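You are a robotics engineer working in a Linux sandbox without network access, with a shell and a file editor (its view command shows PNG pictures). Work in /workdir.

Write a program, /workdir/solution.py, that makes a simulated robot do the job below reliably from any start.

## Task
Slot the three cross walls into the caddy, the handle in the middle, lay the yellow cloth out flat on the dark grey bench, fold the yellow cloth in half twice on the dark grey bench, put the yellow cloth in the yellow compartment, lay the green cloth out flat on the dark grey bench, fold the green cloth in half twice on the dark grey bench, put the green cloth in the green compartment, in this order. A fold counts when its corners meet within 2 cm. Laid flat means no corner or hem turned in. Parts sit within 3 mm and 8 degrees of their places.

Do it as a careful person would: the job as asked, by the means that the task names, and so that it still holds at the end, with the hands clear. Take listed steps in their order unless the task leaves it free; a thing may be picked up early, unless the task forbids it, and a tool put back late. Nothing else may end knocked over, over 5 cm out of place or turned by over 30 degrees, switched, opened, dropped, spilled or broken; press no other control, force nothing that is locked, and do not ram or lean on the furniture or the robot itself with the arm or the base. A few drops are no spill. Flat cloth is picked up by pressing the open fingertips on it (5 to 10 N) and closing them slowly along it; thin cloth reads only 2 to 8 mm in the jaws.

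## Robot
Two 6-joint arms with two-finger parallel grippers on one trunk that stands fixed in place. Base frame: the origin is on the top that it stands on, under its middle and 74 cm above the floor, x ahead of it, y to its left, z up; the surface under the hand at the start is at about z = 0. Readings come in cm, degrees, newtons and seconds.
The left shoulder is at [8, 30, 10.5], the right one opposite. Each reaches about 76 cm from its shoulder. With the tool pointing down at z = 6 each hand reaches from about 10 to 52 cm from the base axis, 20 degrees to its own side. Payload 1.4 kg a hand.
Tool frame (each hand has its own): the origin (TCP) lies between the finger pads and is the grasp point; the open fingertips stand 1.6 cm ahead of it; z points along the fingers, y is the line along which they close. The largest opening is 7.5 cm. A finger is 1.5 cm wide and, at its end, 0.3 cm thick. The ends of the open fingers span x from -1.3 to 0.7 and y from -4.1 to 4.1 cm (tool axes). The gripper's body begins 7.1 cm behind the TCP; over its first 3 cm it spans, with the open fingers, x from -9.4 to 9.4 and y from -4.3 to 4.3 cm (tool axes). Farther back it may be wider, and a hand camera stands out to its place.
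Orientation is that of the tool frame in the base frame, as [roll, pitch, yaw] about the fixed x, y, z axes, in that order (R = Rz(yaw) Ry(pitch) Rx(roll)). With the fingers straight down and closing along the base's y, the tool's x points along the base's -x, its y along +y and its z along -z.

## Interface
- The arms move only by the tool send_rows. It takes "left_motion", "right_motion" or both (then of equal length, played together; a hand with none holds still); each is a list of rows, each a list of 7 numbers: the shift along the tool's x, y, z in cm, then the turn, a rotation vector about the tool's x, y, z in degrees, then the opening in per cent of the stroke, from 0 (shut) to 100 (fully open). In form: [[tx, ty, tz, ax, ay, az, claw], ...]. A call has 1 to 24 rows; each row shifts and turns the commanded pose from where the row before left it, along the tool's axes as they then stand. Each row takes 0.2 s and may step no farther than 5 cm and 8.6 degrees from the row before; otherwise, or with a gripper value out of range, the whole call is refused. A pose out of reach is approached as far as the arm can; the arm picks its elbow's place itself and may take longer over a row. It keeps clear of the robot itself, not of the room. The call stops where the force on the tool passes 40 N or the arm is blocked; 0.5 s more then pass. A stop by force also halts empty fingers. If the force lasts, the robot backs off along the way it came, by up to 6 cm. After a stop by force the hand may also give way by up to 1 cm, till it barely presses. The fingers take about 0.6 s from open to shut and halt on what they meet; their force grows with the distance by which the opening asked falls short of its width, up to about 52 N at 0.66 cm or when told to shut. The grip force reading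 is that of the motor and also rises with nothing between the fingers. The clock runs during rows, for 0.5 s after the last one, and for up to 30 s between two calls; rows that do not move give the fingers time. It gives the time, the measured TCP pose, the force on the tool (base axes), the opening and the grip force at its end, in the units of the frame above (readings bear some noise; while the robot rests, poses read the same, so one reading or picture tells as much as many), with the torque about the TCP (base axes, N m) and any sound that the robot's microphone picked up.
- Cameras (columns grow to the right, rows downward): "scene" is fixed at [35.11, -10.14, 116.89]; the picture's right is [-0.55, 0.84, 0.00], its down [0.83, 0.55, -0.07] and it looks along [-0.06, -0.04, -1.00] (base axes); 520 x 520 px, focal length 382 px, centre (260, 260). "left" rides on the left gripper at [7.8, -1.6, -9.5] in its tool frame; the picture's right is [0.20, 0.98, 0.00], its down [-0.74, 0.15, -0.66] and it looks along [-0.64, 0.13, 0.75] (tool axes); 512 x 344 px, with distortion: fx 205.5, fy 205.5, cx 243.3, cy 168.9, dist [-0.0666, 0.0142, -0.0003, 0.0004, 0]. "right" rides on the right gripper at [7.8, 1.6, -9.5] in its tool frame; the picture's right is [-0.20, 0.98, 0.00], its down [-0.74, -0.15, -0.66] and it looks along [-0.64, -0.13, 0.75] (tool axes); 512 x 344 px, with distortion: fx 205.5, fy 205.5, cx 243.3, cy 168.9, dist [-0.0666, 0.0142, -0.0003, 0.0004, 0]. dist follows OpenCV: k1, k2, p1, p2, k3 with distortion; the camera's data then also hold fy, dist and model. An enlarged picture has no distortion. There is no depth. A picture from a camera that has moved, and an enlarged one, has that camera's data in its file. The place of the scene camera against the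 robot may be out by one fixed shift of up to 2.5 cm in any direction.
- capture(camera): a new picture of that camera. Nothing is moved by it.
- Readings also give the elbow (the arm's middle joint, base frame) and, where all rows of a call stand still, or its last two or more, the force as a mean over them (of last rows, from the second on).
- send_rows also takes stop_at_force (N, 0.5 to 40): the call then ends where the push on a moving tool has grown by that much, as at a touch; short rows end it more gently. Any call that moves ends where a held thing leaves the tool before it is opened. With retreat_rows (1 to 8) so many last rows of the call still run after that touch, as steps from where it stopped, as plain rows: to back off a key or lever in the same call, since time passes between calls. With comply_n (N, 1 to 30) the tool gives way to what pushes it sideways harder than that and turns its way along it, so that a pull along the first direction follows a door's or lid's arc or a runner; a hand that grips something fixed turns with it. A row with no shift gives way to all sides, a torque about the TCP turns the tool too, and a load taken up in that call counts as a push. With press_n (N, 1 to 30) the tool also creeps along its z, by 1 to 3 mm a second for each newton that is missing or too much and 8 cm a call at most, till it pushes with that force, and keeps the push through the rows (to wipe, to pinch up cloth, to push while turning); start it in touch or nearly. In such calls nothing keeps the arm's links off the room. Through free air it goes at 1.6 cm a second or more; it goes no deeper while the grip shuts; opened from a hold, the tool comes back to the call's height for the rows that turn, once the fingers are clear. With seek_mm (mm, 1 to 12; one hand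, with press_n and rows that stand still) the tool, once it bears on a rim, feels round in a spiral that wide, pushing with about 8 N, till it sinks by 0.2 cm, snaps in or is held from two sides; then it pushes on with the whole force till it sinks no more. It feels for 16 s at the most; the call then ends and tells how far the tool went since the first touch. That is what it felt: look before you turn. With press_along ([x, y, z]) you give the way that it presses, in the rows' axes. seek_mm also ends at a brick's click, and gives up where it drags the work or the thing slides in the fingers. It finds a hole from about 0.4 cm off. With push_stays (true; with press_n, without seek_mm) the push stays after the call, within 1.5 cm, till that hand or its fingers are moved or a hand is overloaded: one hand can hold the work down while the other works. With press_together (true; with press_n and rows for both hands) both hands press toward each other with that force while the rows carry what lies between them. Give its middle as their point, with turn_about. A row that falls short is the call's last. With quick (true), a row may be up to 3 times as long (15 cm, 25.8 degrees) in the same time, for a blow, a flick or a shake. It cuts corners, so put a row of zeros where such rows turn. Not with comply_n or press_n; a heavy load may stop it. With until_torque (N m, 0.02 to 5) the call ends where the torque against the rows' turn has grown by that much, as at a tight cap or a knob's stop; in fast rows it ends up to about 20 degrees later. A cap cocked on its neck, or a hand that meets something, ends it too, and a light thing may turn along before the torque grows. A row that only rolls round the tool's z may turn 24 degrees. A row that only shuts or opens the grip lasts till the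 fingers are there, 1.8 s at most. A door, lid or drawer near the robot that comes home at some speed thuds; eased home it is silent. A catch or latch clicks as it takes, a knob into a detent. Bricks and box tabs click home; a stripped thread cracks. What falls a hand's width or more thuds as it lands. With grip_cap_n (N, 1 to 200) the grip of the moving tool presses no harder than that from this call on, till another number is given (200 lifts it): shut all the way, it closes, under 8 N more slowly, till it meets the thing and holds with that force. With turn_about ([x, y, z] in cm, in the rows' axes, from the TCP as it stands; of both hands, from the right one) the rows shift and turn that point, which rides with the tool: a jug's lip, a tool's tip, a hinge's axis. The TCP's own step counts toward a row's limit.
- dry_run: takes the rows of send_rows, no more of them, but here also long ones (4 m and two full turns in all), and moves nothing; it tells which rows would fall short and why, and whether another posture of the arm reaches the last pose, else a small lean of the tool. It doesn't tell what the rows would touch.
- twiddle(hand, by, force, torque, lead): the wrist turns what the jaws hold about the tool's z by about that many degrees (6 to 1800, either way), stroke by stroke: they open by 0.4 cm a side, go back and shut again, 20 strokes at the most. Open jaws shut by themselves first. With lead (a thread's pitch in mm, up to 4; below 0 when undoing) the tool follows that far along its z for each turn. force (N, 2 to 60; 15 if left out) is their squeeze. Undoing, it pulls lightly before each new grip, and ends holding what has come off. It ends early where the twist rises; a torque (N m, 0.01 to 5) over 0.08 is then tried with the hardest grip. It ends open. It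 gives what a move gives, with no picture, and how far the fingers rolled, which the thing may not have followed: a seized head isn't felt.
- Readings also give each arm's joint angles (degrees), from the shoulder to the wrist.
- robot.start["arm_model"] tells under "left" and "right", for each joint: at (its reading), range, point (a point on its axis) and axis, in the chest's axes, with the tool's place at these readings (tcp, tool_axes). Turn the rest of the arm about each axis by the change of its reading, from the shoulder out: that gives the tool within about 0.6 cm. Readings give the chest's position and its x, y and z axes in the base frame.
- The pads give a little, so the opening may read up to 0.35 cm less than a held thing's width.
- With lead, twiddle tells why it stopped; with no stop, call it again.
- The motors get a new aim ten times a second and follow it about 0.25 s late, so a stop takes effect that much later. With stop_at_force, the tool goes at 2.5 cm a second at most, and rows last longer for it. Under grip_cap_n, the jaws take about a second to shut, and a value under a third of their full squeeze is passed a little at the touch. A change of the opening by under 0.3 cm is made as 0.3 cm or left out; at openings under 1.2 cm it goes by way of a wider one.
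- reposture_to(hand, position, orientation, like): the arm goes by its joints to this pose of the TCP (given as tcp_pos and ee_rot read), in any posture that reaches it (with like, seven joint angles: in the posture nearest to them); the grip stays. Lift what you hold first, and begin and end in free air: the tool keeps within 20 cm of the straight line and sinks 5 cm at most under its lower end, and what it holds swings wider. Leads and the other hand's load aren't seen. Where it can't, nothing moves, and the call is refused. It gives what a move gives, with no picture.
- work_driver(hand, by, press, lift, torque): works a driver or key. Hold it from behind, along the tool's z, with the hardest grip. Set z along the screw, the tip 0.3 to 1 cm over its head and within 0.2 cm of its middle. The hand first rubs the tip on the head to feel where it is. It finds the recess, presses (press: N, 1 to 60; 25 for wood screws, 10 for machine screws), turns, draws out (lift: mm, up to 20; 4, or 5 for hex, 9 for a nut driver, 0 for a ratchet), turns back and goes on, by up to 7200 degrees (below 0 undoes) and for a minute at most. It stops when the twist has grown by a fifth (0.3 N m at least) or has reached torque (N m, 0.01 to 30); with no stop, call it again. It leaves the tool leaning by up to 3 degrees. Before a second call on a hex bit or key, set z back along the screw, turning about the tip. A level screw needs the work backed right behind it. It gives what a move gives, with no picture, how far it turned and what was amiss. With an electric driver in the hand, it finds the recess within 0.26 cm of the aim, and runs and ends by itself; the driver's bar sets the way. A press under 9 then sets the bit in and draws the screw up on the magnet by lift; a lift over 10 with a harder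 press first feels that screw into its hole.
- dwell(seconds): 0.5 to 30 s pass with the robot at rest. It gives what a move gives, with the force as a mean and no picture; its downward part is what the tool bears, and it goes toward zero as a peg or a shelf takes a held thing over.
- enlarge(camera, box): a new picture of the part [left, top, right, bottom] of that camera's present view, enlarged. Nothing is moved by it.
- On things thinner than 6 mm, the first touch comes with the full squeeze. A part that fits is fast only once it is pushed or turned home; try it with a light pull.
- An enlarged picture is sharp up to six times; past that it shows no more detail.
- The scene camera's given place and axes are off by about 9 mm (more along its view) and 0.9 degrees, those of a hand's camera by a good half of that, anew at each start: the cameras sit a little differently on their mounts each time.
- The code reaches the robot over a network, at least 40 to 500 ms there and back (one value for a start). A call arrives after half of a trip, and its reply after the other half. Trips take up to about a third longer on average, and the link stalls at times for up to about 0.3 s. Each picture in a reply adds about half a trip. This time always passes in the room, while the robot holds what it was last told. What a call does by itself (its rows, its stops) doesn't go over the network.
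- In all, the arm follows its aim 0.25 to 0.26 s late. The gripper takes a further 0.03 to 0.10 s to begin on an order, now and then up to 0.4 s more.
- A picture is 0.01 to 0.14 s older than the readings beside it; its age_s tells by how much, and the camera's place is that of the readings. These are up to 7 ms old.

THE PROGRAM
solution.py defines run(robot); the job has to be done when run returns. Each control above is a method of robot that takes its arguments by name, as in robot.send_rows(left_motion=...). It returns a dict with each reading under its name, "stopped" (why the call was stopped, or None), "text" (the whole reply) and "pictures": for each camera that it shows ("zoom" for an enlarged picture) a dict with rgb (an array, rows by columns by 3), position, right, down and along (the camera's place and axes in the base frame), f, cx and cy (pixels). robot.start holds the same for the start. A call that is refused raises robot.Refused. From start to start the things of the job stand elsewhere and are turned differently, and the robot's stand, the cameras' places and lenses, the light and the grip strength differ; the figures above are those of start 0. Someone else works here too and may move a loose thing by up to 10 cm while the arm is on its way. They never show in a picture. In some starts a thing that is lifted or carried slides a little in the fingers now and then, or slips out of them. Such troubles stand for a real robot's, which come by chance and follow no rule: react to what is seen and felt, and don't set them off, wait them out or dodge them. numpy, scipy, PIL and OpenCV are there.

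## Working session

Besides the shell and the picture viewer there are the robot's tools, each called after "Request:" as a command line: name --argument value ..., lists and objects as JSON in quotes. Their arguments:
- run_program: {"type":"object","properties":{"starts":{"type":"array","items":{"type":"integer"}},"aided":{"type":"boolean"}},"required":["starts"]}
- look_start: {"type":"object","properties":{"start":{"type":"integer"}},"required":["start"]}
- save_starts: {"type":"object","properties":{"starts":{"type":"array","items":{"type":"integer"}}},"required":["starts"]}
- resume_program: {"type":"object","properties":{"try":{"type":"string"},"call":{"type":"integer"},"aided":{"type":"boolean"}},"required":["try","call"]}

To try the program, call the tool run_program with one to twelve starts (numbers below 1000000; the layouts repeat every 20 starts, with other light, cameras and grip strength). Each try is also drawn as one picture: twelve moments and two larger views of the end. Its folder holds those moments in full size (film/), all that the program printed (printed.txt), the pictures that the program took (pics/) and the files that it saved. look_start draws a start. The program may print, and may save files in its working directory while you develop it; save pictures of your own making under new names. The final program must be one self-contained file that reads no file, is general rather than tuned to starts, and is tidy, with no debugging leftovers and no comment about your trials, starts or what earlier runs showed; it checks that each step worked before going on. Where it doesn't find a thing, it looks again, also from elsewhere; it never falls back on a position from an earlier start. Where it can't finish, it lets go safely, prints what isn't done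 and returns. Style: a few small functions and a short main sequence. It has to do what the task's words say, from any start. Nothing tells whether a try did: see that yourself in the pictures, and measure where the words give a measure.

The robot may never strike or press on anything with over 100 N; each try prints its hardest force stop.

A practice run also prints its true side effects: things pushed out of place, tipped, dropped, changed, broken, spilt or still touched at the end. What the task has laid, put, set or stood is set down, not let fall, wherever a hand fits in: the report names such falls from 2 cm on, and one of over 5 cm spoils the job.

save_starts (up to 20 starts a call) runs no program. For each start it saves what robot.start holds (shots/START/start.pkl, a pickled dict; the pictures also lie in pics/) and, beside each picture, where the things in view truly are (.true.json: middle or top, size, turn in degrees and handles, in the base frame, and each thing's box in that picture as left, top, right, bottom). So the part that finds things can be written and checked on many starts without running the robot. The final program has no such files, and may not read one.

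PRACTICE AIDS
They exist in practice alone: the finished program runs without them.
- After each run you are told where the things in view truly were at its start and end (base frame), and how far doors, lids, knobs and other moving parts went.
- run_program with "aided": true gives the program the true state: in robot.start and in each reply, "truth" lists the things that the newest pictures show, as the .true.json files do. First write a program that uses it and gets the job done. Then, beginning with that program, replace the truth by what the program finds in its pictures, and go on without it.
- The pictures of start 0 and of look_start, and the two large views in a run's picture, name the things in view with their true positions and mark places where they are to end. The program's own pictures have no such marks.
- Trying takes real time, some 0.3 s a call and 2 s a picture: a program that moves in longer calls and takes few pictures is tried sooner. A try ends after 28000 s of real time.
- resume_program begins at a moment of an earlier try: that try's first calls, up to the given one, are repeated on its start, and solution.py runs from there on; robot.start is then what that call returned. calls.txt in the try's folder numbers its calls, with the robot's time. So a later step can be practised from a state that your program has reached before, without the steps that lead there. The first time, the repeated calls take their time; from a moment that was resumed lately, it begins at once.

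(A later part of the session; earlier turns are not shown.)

Request:
run_program --starts '[20,21,22,23,25,26,27,29,30,31,34,35]' --aided true

```text
start 20: the program ran to its end; ended at 716 s after 399 calls; force stops 0; side effects: none; picture: runs/061_start20/film.png
truly, at the start (base frame, cm): end wall middle [27.3, -18.4, 2.3], turned 165.0 degrees; handle wall middle [28.1, -15.3, 3.6], turned 165.0 degrees; end wall middle [28.9, -12.2, 2.3], turned 165.0 degrees; yellow cloth middle [43.2, -65.6, 0.0], its own corners [[59.5, -76.8, -2.7], [54.6, -49.3, 0.1], [26.7, -54.8, 0.1], [32.8, -82.3, 0.3]], 100% lying open; yellow compartment top [40.4, 5.5, 0.5], turned 90.0 degrees; green cloth middle [15.8, -65.2, 0.1], its own corners [[25.3, -83.5, 0.1], [33.9, -56.8, 0.1], [7.1, -47.6, 0.1], [-1.6, -74.4, 0.1]], 100% lying open; green compartment top [21.6, 5.5, 0.5], turned 90.0 degrees; wall rest middle [28.1, -15.3, 0.8], turned 75.0 degrees; cloth caddy middle [31.0, 5.5, 2.0], turned 90.0 degrees
truly, at the end (base frame, cm): end wall middle [50.4, 6.5, 2.3], turned -90.0 degrees; handle wall middle [31.6, 6.5, 3.6], turned -89.0 degrees; end wall middle [12.8, 6.1, 2.3], turned -90.0 degrees; yellow cloth middle [42.2, 4.1, 0.9], its own corners [[49.6, -2.7, 0.6], [49.4, -2.0, 1.2], [50.1, 3.6, 3.7], [48.6, -2.5, 0.6]], 28% lying open; dark grey bench top [18.5, -29.0, 0.0], turned 90.0 degrees; yellow compartment top [41.0, 6.4, 0.5], turned 90.0 degrees; green cloth middle [24.7, -18.9, 0.3], its own corners [[27.3, -31.7, 0.2], [28.8, -27.2, 1.0], [33.1, -4.5, 0.1], [26.5, -31.1, 0.1]], 41% lying open; green compartment top [22.2, 6.3, 0.5], turned 90.0 degrees; cloth caddy middle [31.6, 6.4, 2.0], turned 90.0 degrees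; wipes carton middle [-8.0, 24.0, 5.5], turned 86.0 degrees

start 21: the program ran to its end; ended at 755 s after 395 calls; force stops 0; side effects: none; picture: runs/061_start21/film.png
truly, at the start (base frame, cm): end wall middle [19.2, -18.5, 2.3], turned 155.0 degrees; handle wall middle [20.5, -15.6, 3.6], turned 155.0 degrees; end wall middle [21.9, -12.7, 2.3], turned 155.0 degrees; yellow cloth middle [38.9, -61.6, 0.0], its own corners [[54.2, -75.4, 0.1], [52.8, -47.3, 0.1], [24.5, -48.3, 0.1], [25.8, -76.4, 0.1]], 100% lying open; dark grey bench top [18.5, -29.0, 0.0], turned 90.0 degrees; yellow compartment top [40.4, 5.5, 0.5], turned 90.0 degrees; green cloth middle [13.1, -65.6, 0.1], its own corners [[29.8, -77.7, 0.1], [25.4, -49.9, 0.2], [-2.7, -53.9, 0.1], [1.7, -81.7, 0.1]], 100% lying open; green compartment top [21.6, 5.5, 0.5], turned 90.0 degrees; wall rest middle [20.5, -15.6, 0.8], turned 65.0 degrees; cloth caddy middle [31.0, 5.5, 2.0], turned 90.0 degrees
truly, at the end (base frame, cm): end wall middle [49.7, 5.5, 2.3], turned -90.0 degrees; handle wall middle [30.9, 5.6, 3.6], turned -90.0 degrees; end wall middle [12.1, 5.7, 2.3], turned -90.0 degrees; yellow cloth middle [51.6, -62.4, 0.3], its own corners [[59.4, -72.4, -0.7], [58.5, -67.9, 1.0], [55.1, -46.6, 0.8], [58.4, -71.5, -0.7]], 40% lying open; dark grey bench top [18.5, -29.0, 0.0], turned 90.0 degrees; yellow compartment top [40.3, 5.4, 0.5], turned 90.0 degrees; green cloth middle [22.7, 5.0, 0.9], its own corners [[29.9, -2.5, 0.7], [29.0, -1.9, 1.7], [27.3, 1.9, 3.3], [29.5, -1.0, 0.6]], 28% lying open; green compartment top [21.5, 5.5, 0.5], turned 90.0 degrees; cloth caddy middle [30.9, 5.5, 2.0], turned 90.0 degrees; wall rest middle [-10.0, -40.7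, 0.8], turned -120.0 degrees; wipes carton middle [-8.0, 24.0, 5.5], turned 86.0 degrees

start 22: the program ran to its end; ended at 1228 s after 639 calls; force stops 0; side effects: none; picture: runs/061_start22/film.png
truly, at the start (base frame, cm): end wall middle [29.9, -26.4, 2.3], turned 157.0 degrees; handle wall middle [31.1, -23.4, 3.6], turned 157.0 degrees; end wall middle [32.3, -20.5, 2.3], turned 157.0 degrees; yellow cloth middle [36.7, -59.3, 0.1], its own corners [[49.9, -75.1, 0.1], [52.5, -47.1, 0.1], [24.3, -44.0, 0.1], [21.7, -72.0, 0.3]], 100% lying open; dark grey bench top [13.5, -29.0, 0.0], turned 90.0 degrees; yellow compartment top [35.4, 5.5, 0.5], turned 90.0 degrees; green cloth middle [6.9, -61.0, 0.0], its own corners [[19.7, -77.2, 0.1], [23.0, -49.2, 0.1], [-5.1, -45.4, 0.1], [-8.4, -73.4, 0.1]], 100% lying open; green compartment top [16.6, 5.5, 0.5], turned 90.0 degrees; wall rest middle [31.1, -23.4, 0.8], turned 67.0 degrees; cloth caddy middle [26.0, 5.5, 2.0], turned 90.0 degrees
truly, at the end (base frame, cm): end wall middle [44.6, 5.5, 2.3], turned -93.0 degrees; handle wall middle [25.9, 6.6, 3.6], turned -93.0 degrees; end wall middle [7.1, 7.4, 2.3], turned -93.0 degrees; yellow cloth middle [34.9, 4.9, 1.0], its own corners [[39.3, -3.3, 3.3], [38.5, -3.2, 3.3], [43.2, 3.8, 0.6], [38.4, -3.3, 2.0]], 31% lying open; dark grey bench top [13.5, -29.0, 0.0], turned 90.0 degrees; yellow compartment top [35.3, 6.0, 0.5], turned 87.0 degrees; green cloth middle [16.6, 5.5, 0.8], its own corners [[23.2, -1.9, 0.7], [23.1, -1.2, 1.3], [23.0, -0.8, 1.5], [22.3, -1.5, 0.6]], 27% lying open; green compartment top [16.5, 7.0, 0.5], turned 87.0 degrees; cloth caddy middle [25.9, 6.5, 2.0], turned 87.0 degrees; wall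 rest middle [-10.0, -40.6, 0.8], turned -91.0 degrees; wipes carton middle [-13.0, 24.0, 5.5], turned 86.0 degrees

start 23: the program ran to its end; ended at 1220 s after 638 calls; force stops 0; side effects: none; picture: runs/061_start23/film.png
truly, at the start (base frame, cm): end wall middle [26.5, -19.2, 2.3], turned 162.0 degrees; handle wall middle [27.4, -16.2, 3.6], turned 162.0 degrees; end wall middle [28.4, -13.1, 2.3], turned 162.0 degrees; yellow cloth middle [43.9, -64.1, 0.0], its own corners [[55.8, -81.0, 0.1], [58.3, -53.3, -3.7], [32.8, -47.8, 0.1], [27.9, -75.6, 0.1]], 100% lying open; yellow compartment top [40.4, 5.5, 0.5], turned 90.0 degrees; green cloth middle [14.5, -67.4, 0.0], its own corners [[28.9, -82.1, 0.1], [29.3, -54.0, 0.1], [0.9, -53.2, 0.1], [0.6, -81.3, 0.1]], 100% lying open; green compartment top [21.6, 5.5, 0.5], turned 90.0 degrees; wall rest middle [27.4, -16.2, 0.8], turned 72.0 degrees; cloth caddy middle [31.0, 5.5, 2.0], turned 90.0 degrees
truly, at the end (base frame, cm): end wall middle [49.1, 4.6, 2.3], turned -91.0 degrees; handle wall middle [30.3, 4.9, 3.6], turned -91.0 degrees; end wall middle [11.5, 5.4, 2.3], turned -91.0 degrees; yellow cloth middle [38.5, -0.3, 2.0], its own corners [[44.8, -8.4, 0.1], [44.4, -6.7, 5.4], [45.3, 12.6, 0.8], [44.0, -7.5, 1.0]], 33% lying open; dark grey bench top [18.5, -29.0, 0.0], turned 90.0 degrees; yellow compartment top [39.7, 4.8, 0.5], turned 89.0 degrees; green cloth middle [21.5, 4.3, 0.8], its own corners [[28.3, -2.8, 0.7], [27.8, -2.6, 1.0], [28.0, -1.6, 1.0], [27.2, -2.5, 0.6]], 27% lying open; green compartment top [20.9, 5.2, 0.5], turned 89.0 degrees; cloth caddy middle [30.3, 5.0, 2.0], turned 89.0 degrees; wall rest middle [-8.5, -39.4, 0.8],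 turned -121.0 degrees; wipes carton middle [-8.0, 24.0, 5.5], turned 86.0 degrees

start 25: the program ran to its end; ended at 829 s after 473 calls; force stops 0; side effects: none; picture: runs/061_start25/film.png
truly, at the start (base frame, cm): end wall middle [32.7, -21.4, 2.3], turned -143.0 degrees; handle wall middle [30.7, -18.9, 3.6], turned -143.0 degrees; end wall middle [28.8, -16.3, 2.3], turned -143.0 degrees; yellow cloth middle [34.2, -58.8, 0.0], its own corners [[49.8, -72.3, 0.1], [47.8, -44.3, 0.1], [19.5, -45.8, 0.1], [21.5, -73.8, 0.1]], 100% lying open; dark grey bench top [13.5, -29.0, 0.0], turned 90.0 degrees; yellow compartment top [35.4, 5.5, 0.5], turned 90.0 degrees; green cloth middle [7.6, -63.2, 0.1], its own corners [[24.2, -75.3, 0.1], [19.9, -47.5, 0.2], [-8.2, -51.5, 0.1], [-3.8, -79.3, 0.1]], 100% lying open; green compartment top [16.6, 5.5, 0.5], turned 90.0 degrees; wall rest middle [30.7, -18.9, 0.8], turned 127.0 degrees; cloth caddy middle [26.0, 5.5, 2.0], turned 90.0 degrees
truly, at the end (base frame, cm): end wall middle [44.7, 5.8, 2.3], turned -91.0 degrees; handle wall middle [26.0, 5.9, 3.6], turned -91.0 degrees; end wall middle [7.2, 6.2, 2.3], turned -91.0 degrees; yellow cloth middle [36.5, 4.4, 1.1], its own corners [[42.8, -3.4, 2.4], [41.9, -3.3, 2.4], [39.9, 2.7, 1.3], [41.4, -3.4, 1.6]], 28% lying open; dark grey bench top [13.5, -29.0, 0.0], turned 90.0 degrees; yellow compartment top [35.4, 5.8, 0.5], turned 89.0 degrees; green cloth middle [17.6, 2.3, 2.0], its own corners [[24.7, -4.8, 0.7], [22.1, -2.6, 6.4], [22.2, 14.6, 1.1], [20.5, -4.9, 0.9]], 31% lying open; green compartment top [16.6, 6.0, 0.5], turned 89.0 degrees; cloth caddy middle [26.0, 5.9, 2.0], turned 89.0 degrees; wall rest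 middle [-10.2, -40.6, 0.8], turned -90.0 degrees; wipes carton middle [-13.0, 24.0, 5.5], turned 86.0 degrees

start 26: the program ran to its end; ended at 790 s after 440 calls; force stops 0; side effects: none; picture: runs/061_start26/film.png
truly, at the start (base frame, cm): end wall middle [26.0, -22.8, 2.3], turned 165.0 degrees; handle wall middle [26.8, -19.7, 3.6], turned 165.0 degrees; end wall middle [27.6, -16.6, 2.3], turned 165.0 degrees; yellow cloth middle [35.5, -66.4, 0.0], its own corners [[47.2, -83.4, 0.1], [52.4, -55.7, 0.1], [24.5, -50.1, 0.1], [19.4, -77.7, 0.1]], 100% lying open; dark grey bench top [13.5, -29.0, 0.0], turned 90.0 degrees; yellow compartment top [35.4, 5.5, 0.5], turned 90.0 degrees; green cloth middle [9.3, -65.5, 0.1], its own corners [[21.0, -82.5, 0.1], [26.2, -54.8, 0.1], [-1.6, -49.2, 0.1], [-6.8, -76.8, 0.1]], 100% lying open; green compartment top [16.6, 5.5, 0.5], turned 90.0 degrees; wall rest middle [26.8, -19.7, 0.8], turned 75.0 degrees; cloth caddy middle [26.0, 5.5, 2.0], turned 90.0 degrees
truly, at the end (base frame, cm): end wall middle [44.9, 5.5, 2.3], turned -90.0 degrees; handle wall middle [26.1, 5.6, 3.6], turned -90.0 degrees; end wall middle [7.3, 5.7, 2.3], turned -90.0 degrees; yellow cloth middle [37.8, 3.9, 0.9], its own corners [[44.5, -3.6, 2.2], [44.5, -2.5, 2.0], [42.9, 1.1, 2.3], [44.5, -1.6, 0.6]], 28% lying open; dark grey bench top [13.5, -29.0, 0.0], turned 90.0 degrees; yellow compartment top [35.5, 5.4, 0.5], turned 90.0 degrees; green cloth middle [17.1, 3.5, 1.2], its own corners [[22.9, -3.6, 3.6], [22.1, -3.5, 3.2], [20.3, 0.0, 1.3], [22.6, -3.6, 1.9]], 28% lying open; green compartment top [16.7, 5.5, 0.5], turned 90.0 degrees; cloth caddy middle [26.1, 5.5, 2.0], turned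 90.0 degrees; wall rest middle [-9.4, -39.8, 0.8], turned -121.0 degrees

start 27: the program ran to its end; ended at 758 s after 412 calls; force stops 0; side effects: none; picture: runs/061_start27/film.png
truly, at the start (base frame, cm): end wall middle [27.3, -17.7, 2.3], turned -145.0 degrees; handle wall middle [25.5, -15.1, 3.6], turned -145.0 degrees; end wall middle [23.7, -12.5, 2.3], turned -145.0 degrees; yellow cloth middle [35.9, -66.9, 0.1], its own corners [[48.9, -82.9, 0.1], [51.8, -54.9, 0.1], [23.7, -51.5, 0.1], [20.8, -79.5, 0.3]], 100% lying open; yellow compartment top [35.4, 5.5, 0.5], turned 90.0 degrees; green cloth middle [10.4, -60.7, 0.1], its own corners [[24.0, -76.2, 0.1], [25.9, -48.1, 0.1], [-2.4, -45.8, 0.1], [-4.2, -73.8, 0.1]], 100% lying open; green compartment top [16.6, 5.5, 0.5], turned 90.0 degrees; wall rest middle [25.5, -15.1, 0.8], turned 125.0 degrees; cloth caddy middle [26.0, 5.5, 2.0], turned 90.0 degrees
truly, at the end (base frame, cm): end wall middle [44.7, 5.5, 2.3], turned -90.0 degrees; handle wall middle [26.0, 5.4, 3.6], turned -90.0 degrees; end wall middle [7.2, 5.6, 2.3], turned -90.0 degrees; yellow cloth middle [34.6, 3.3, 1.4], its own corners [[40.3, -3.3, 5.6], [37.4, -3.5, 4.3], [43.3, 13.1, 0.6], [39.4, -3.7, 4.3]], 30% lying open; dark grey bench top [13.5, -29.0, 0.0], turned 90.0 degrees; yellow compartment top [35.4, 5.4, 0.5], turned 90.0 degrees; green cloth middle [16.2, 3.7, 1.0], its own corners [[23.0, -3.6, 3.4], [20.7, -2.6, 1.5], [21.8, -1.1, 1.8], [22.1, -3.7, 3.0]], 29% lying open; green compartment top [16.6, 5.5, 0.5], turned 90.0 degrees; cloth caddy middle [26.0, 5.5, 2.0], turned 90.0 degrees; wall rest middle [-10.2, -41.0, 0.8], turned -90.0 degrees; wipes carton middle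 [-13.0, 24.0, 5.5], turned 86.0 degrees

start 29: the program ran to its end; ended at 769 s after 406 calls; force stops 0; side effects: none; picture: runs/061_start29/film.png
truly, at the start (base frame, cm): end wall middle [23.6, -17.8, 2.3], turned -176.0 degrees; handle wall middle [23.4, -14.6, 3.6], turned -176.0 degrees; end wall middle [23.2, -11.4, 2.3], turned -176.0 degrees; yellow cloth middle [38.0, -60.6, 0.0], its own corners [[48.3, -78.5, 0.1], [53.4, -51.4, -3.7], [28.5, -43.4, 0.1], [21.0, -70.5, 0.1]], 100% lying open; dark grey bench top [13.5, -29.0, 0.0], turned 90.0 degrees; yellow compartment top [35.4, 5.5, 0.5], turned 90.0 degrees; green cloth middle [13.1, -61.0, 0.1], its own corners [[27.7, -75.6, 0.1], [27.8, -47.5, 0.2], [-0.6, -46.9, 0.1], [-0.7, -75.0, 0.1]], 100% lying open; green compartment top [16.6, 5.5, 0.5], turned 90.0 degrees; wall rest middle [23.4, -14.6, 0.8], turned 94.0 degrees; cloth caddy middle [26.0, 5.5, 2.0], turned 90.0 degrees
truly, at the end (base frame, cm): end wall middle [44.9, 5.4, 2.3], turned -90.0 degrees; handle wall middle [26.1, 5.4, 3.6], turned -90.0 degrees; end wall middle [7.3, 5.6, 2.3], turned -90.0 degrees; yellow cloth middle [37.0, 2.7, 1.1], its own corners [[44.6, -3.1, 3.6], [43.9, -3.3, 3.1], [44.6, 1.9, 0.7], [44.6, -2.3, 1.4]], 27% lying open; dark grey bench top [13.5, -29.0, 0.0], turned 90.0 degrees; yellow compartment top [35.5, 5.5, 0.5], turned 90.0 degrees; green cloth middle [17.0, 4.9, 0.8], its own corners [[24.0, -2.3, 0.7], [23.9, -1.9, 1.3], [24.9, 1.2, 1.8], [23.3, -1.7, 0.6]], 29% lying open; green compartment top [16.7, 5.6, 0.5], turned 90.0 degrees; cloth caddy middle [26.1, 5.5, 2.0], turned 90.0 degrees; wall rest middle [-10.5, -41.3, 0.8], turned -90.0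 degrees

start 30: the program ran to its end; ended at 688 s after 382 calls; force stops 0; side effects: none; picture: runs/061_start30/film.png
truly, at the start (base frame, cm): end wall middle [29.4, -23.1, 2.3], turned 174.0 degrees; handle wall middle [29.7, -19.9, 3.6], turned 174.0 degrees; end wall middle [30.1, -16.8, 2.3], turned 174.0 degrees; yellow cloth middle [39.0, -66.0, 0.0], its own corners [[52.2, -81.9, 0.1], [53.2, -54.0, -3.0], [26.7, -50.7, 0.1], [24.0, -78.7, 0.3]], 100% lying open; dark grey bench top [13.5, -29.0, 0.0], turned 90.0 degrees; yellow compartment top [35.4, 5.5, 0.5], turned 90.0 degrees; green cloth middle [12.1, -60.5, 0.1], its own corners [[24.0, -77.3, 0.2], [28.8, -49.6, 0.1], [1.0, -44.3, 0.1], [-3.8, -72.0, 0.1]], 100% lying open; green compartment top [16.6, 5.5, 0.5], turned 90.0 degrees; wall rest middle [29.7, -19.9, 0.8], turned 84.0 degrees; cloth caddy middle [26.0, 5.5, 2.0], turned 90.0 degrees
truly, at the end (base frame, cm): end wall middle [44.7, 5.7, 2.3], turned -90.0 degrees; handle wall middle [25.9, 5.5, 3.6], turned -90.0 degrees; end wall middle [7.1, 5.5, 2.3], turned -90.0 degrees; yellow cloth middle [36.1, 5.3, 0.9], its own corners [[42.8, -1.8, 0.6], [42.8, -1.6, 1.0], [43.9, 0.6, 0.8], [40.0, -2.8, 0.6]], 28% lying open; dark grey bench top [13.5, -29.0, 0.0], turned 90.0 degrees; yellow compartment top [35.3, 5.6, 0.5], turned 90.0 degrees; green cloth middle [17.3, 4.8, 0.8], its own corners [[24.3, -2.3, 0.7], [24.2, -1.8, 1.4], [25.0, 0.8, 1.4], [23.5, -2.1, 0.6]], 28% lying open; green compartment top [16.5, 5.5, 0.5], turned 90.0 degrees; cloth caddy middle [25.9, 5.6, 2.0], turned 90.0 degrees; wall rest middle [-10.0, -40.8, 0.8], turned -91.0 degrees; wipes carton middle [-13.0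, 24.0, 5.5], turned 86.0 degrees

start 31: the program ran to its end; ended at 759 s after 455 calls; force stops 0; side effects: none; picture: runs/061_start31/film.png
truly, at the start (base frame, cm): end wall middle [31.4, -20.7, 2.3], turned 176.0 degrees; handle wall middle [31.6, -17.5, 3.6], turned 176.0 degrees; end wall middle [31.8, -14.3, 2.3], turned 176.0 degrees; yellow cloth middle [44.3, -66.8, 0.0], its own corners [[59.3, -79.3, -3.2], [57.0, -51.4, 0.1], [28.8, -54.8, 0.1], [32.7, -82.7, 0.1]], 100% lying open; yellow compartment top [40.4, 5.5, 0.5], turned 90.0 degrees; green cloth middle [16.2, -71.2, 0.1], its own corners [[34.1, -81.5, 0.3], [26.8, -54.3, 0.1], [-0.8, -61.3, 0.1], [6.6, -88.4, 0.1]], 100% lying open; green compartment top [21.6, 5.5, 0.5], turned 90.0 degrees; wall rest middle [31.6, -17.5, 0.8], turned 86.0 degrees; cloth caddy middle [31.0, 5.5, 2.0], turned 90.0 degrees
truly, at the end (base frame, cm): end wall middle [49.7, 5.2, 2.3], turned -91.0 degrees; handle wall middle [30.9, 5.5, 3.6], turned -91.0 degrees; end wall middle [12.1, 5.6, 2.3], turned -91.0 degrees; yellow cloth middle [39.4, 4.4, 0.9], its own corners [[45.0, -4.0, 2.8], [43.2, -3.1, 1.7], [44.7, -0.9, 1.4], [44.0, -4.0, 2.1]], 29% lying open; dark grey bench top [18.5, -29.0, 0.0], turned 90.0 degrees; yellow compartment top [40.3, 5.2, 0.5], turned 89.0 degrees; green cloth middle [23.3, -16.9, 0.5], its own corners [[27.5, -26.4, 0.2], [27.0, -25.3, 1.0], [27.7, -23.3, 0.5], [26.5, -25.5, 0.1]], 28% lying open; green compartment top [21.5, 5.5, 0.5], turned 89.0 degrees; cloth caddy middle [30.9, 5.4, 2.0], turned 89.0 degrees; wipes carton middle [-8.0, 24.0, 5.5], turned 86.0 degrees

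start 34: the program ran to its end; ended at 924 s after 432 calls; force stops 0; side effects: none; picture: runs/061_start34/film.png
truly, at the start (base frame, cm): end wall middle [27.7, -18.9, 2.3], turned -152.0 degrees; handle wall middle [26.2, -16.1, 3.6], turned -152.0 degrees; end wall middle [24.7, -13.3, 2.3], turned -152.0 degrees; yellow cloth middle [38.1, -68.7, 0.0], its own corners [[53.0, -83.0, -0.1], [52.4, -54.8, 0.1], [24.0, -55.0, 0.1], [24.7, -83.1, 0.3]], 100% lying open; dark grey bench top [13.5, -29.0, 0.0], turned 90.0 degrees; yellow compartment top [35.4, 5.5, 0.5], turned 90.0 degrees; green cloth middle [13.0, -62.0, 0.1], its own corners [[28.6, -75.5, 0.1], [26.6, -47.4, 0.1], [-1.8, -49.0, 0.1], [0.3, -77.1, 0.1]], 100% lying open; green compartment top [16.6, 5.5, 0.5], turned 90.0 degrees; wall rest middle [26.2, -16.1, 0.8], turned 118.0 degrees; cloth caddy middle [26.0, 5.5, 2.0], turned 90.0 degrees
truly, at the end (base frame, cm): end wall middle [44.8, 5.4, 2.3], turned -90.0 degrees; handle wall middle [26.0, 5.6, 3.6], turned -90.0 degrees; end wall middle [7.2, 5.5, 2.3], turned -90.0 degrees; yellow cloth middle [36.1, 5.4, 1.1], its own corners [[43.5, -2.2, 0.6], [40.7, -1.9, 1.6], [39.7, 0.3, 2.9], [42.6, -2.3, 0.6]], 27% lying open; dark grey bench top [13.5, -29.0, 0.0], turned 90.0 degrees; yellow compartment top [35.4, 5.5, 0.5], turned 90.0 degrees; green cloth middle [17.0, 4.3, 0.9], its own corners [[23.1, -3.6, 1.4], [22.7, -3.2, 1.3], [23.2, 0.8, 2.1], [22.7, -2.5, 0.6]], 27% lying open; green compartment top [16.6, 5.6, 0.5], turned 90.0 degrees; cloth caddy middle [26.0, 5.5, 2.0], turned 90.0 degrees; wall rest middle [-11.0, -40.3, 0.8], turned -91.0 degrees; wipes carton middle [-13.0, 24.0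, 5.5], turned 86.0 degrees

start 35: the program ran to its end; ended at 807 s after 487 calls; force stops 0; side effects: none; picture: runs/061_start35/film.png
truly, at the start (base frame, cm): end wall middle [33.8, -19.9, 2.3], turned -171.0 degrees; handle wall middle [33.3, -16.8, 3.6], turned -171.0 degrees; end wall middle [32.8, -13.6, 2.3], turned -171.0 degrees; yellow cloth middle [41.2, -69.5, 0.1], its own corners [[56.9, -82.9, 0.1], [54.7, -54.8, 0.1], [26.4, -56.6, 0.1], [28.6, -84.6, 0.3]], 100% lying open; dark grey bench top [18.5, -29.0, 0.0], turned 90.0 degrees; yellow compartment top [40.4, 5.5, 0.5], turned 90.0 degrees; green cloth middle [10.8, -62.6, 0.0], its own corners [[18.2, -81.9, 0.1], [29.6, -56.2, 0.1], [3.9, -44.2, 0.1], [-7.5, -70.0, 0.1]], 100% lying open; green compartment top [21.6, 5.5, 0.5], turned 90.0 degrees; wall rest middle [33.3, -16.8, 0.8], turned 99.0 degrees; cloth caddy middle [31.0, 5.5, 2.0], turned 90.0 degrees
truly, at the end (base frame, cm): end wall middle [49.4, 4.6, 2.3], turned -91.0 degrees; handle wall middle [30.7, 5.2, 3.6], turned -91.0 degrees; end wall middle [11.9, 5.4, 2.3], turned -91.0 degrees; yellow cloth middle [39.6, 0.2, 1.8], its own corners [[46.2, -8.0, 0.1], [45.2, -5.5, 5.9], [40.8, 13.6, 1.5], [45.1, -7.9, 0.1]], 33% lying open; dark grey bench top [18.5, -29.0, 0.0], turned 90.0 degrees; yellow compartment top [40.1, 4.9, 0.5], turned 89.0 degrees; green cloth middle [23.4, 4.8, 1.3], its own corners [[30.2, -0.4, 3.7], [30.1, -0.5, 3.1], [25.8, 1.4, 1.7], [30.0, -2.0, 0.6]], 26% lying open; green compartment top [21.3, 5.3, 0.5], turned 89.0 degrees; cloth caddy middle [30.7, 5.1, 2.0], turned 89.0 degrees; wall rest middle [-10.4, -40.5, 0.8], turned -91.0 degrees; wipes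 carton middle [-8.0, 24.0, 5.5], turned 86.0 degrees
```

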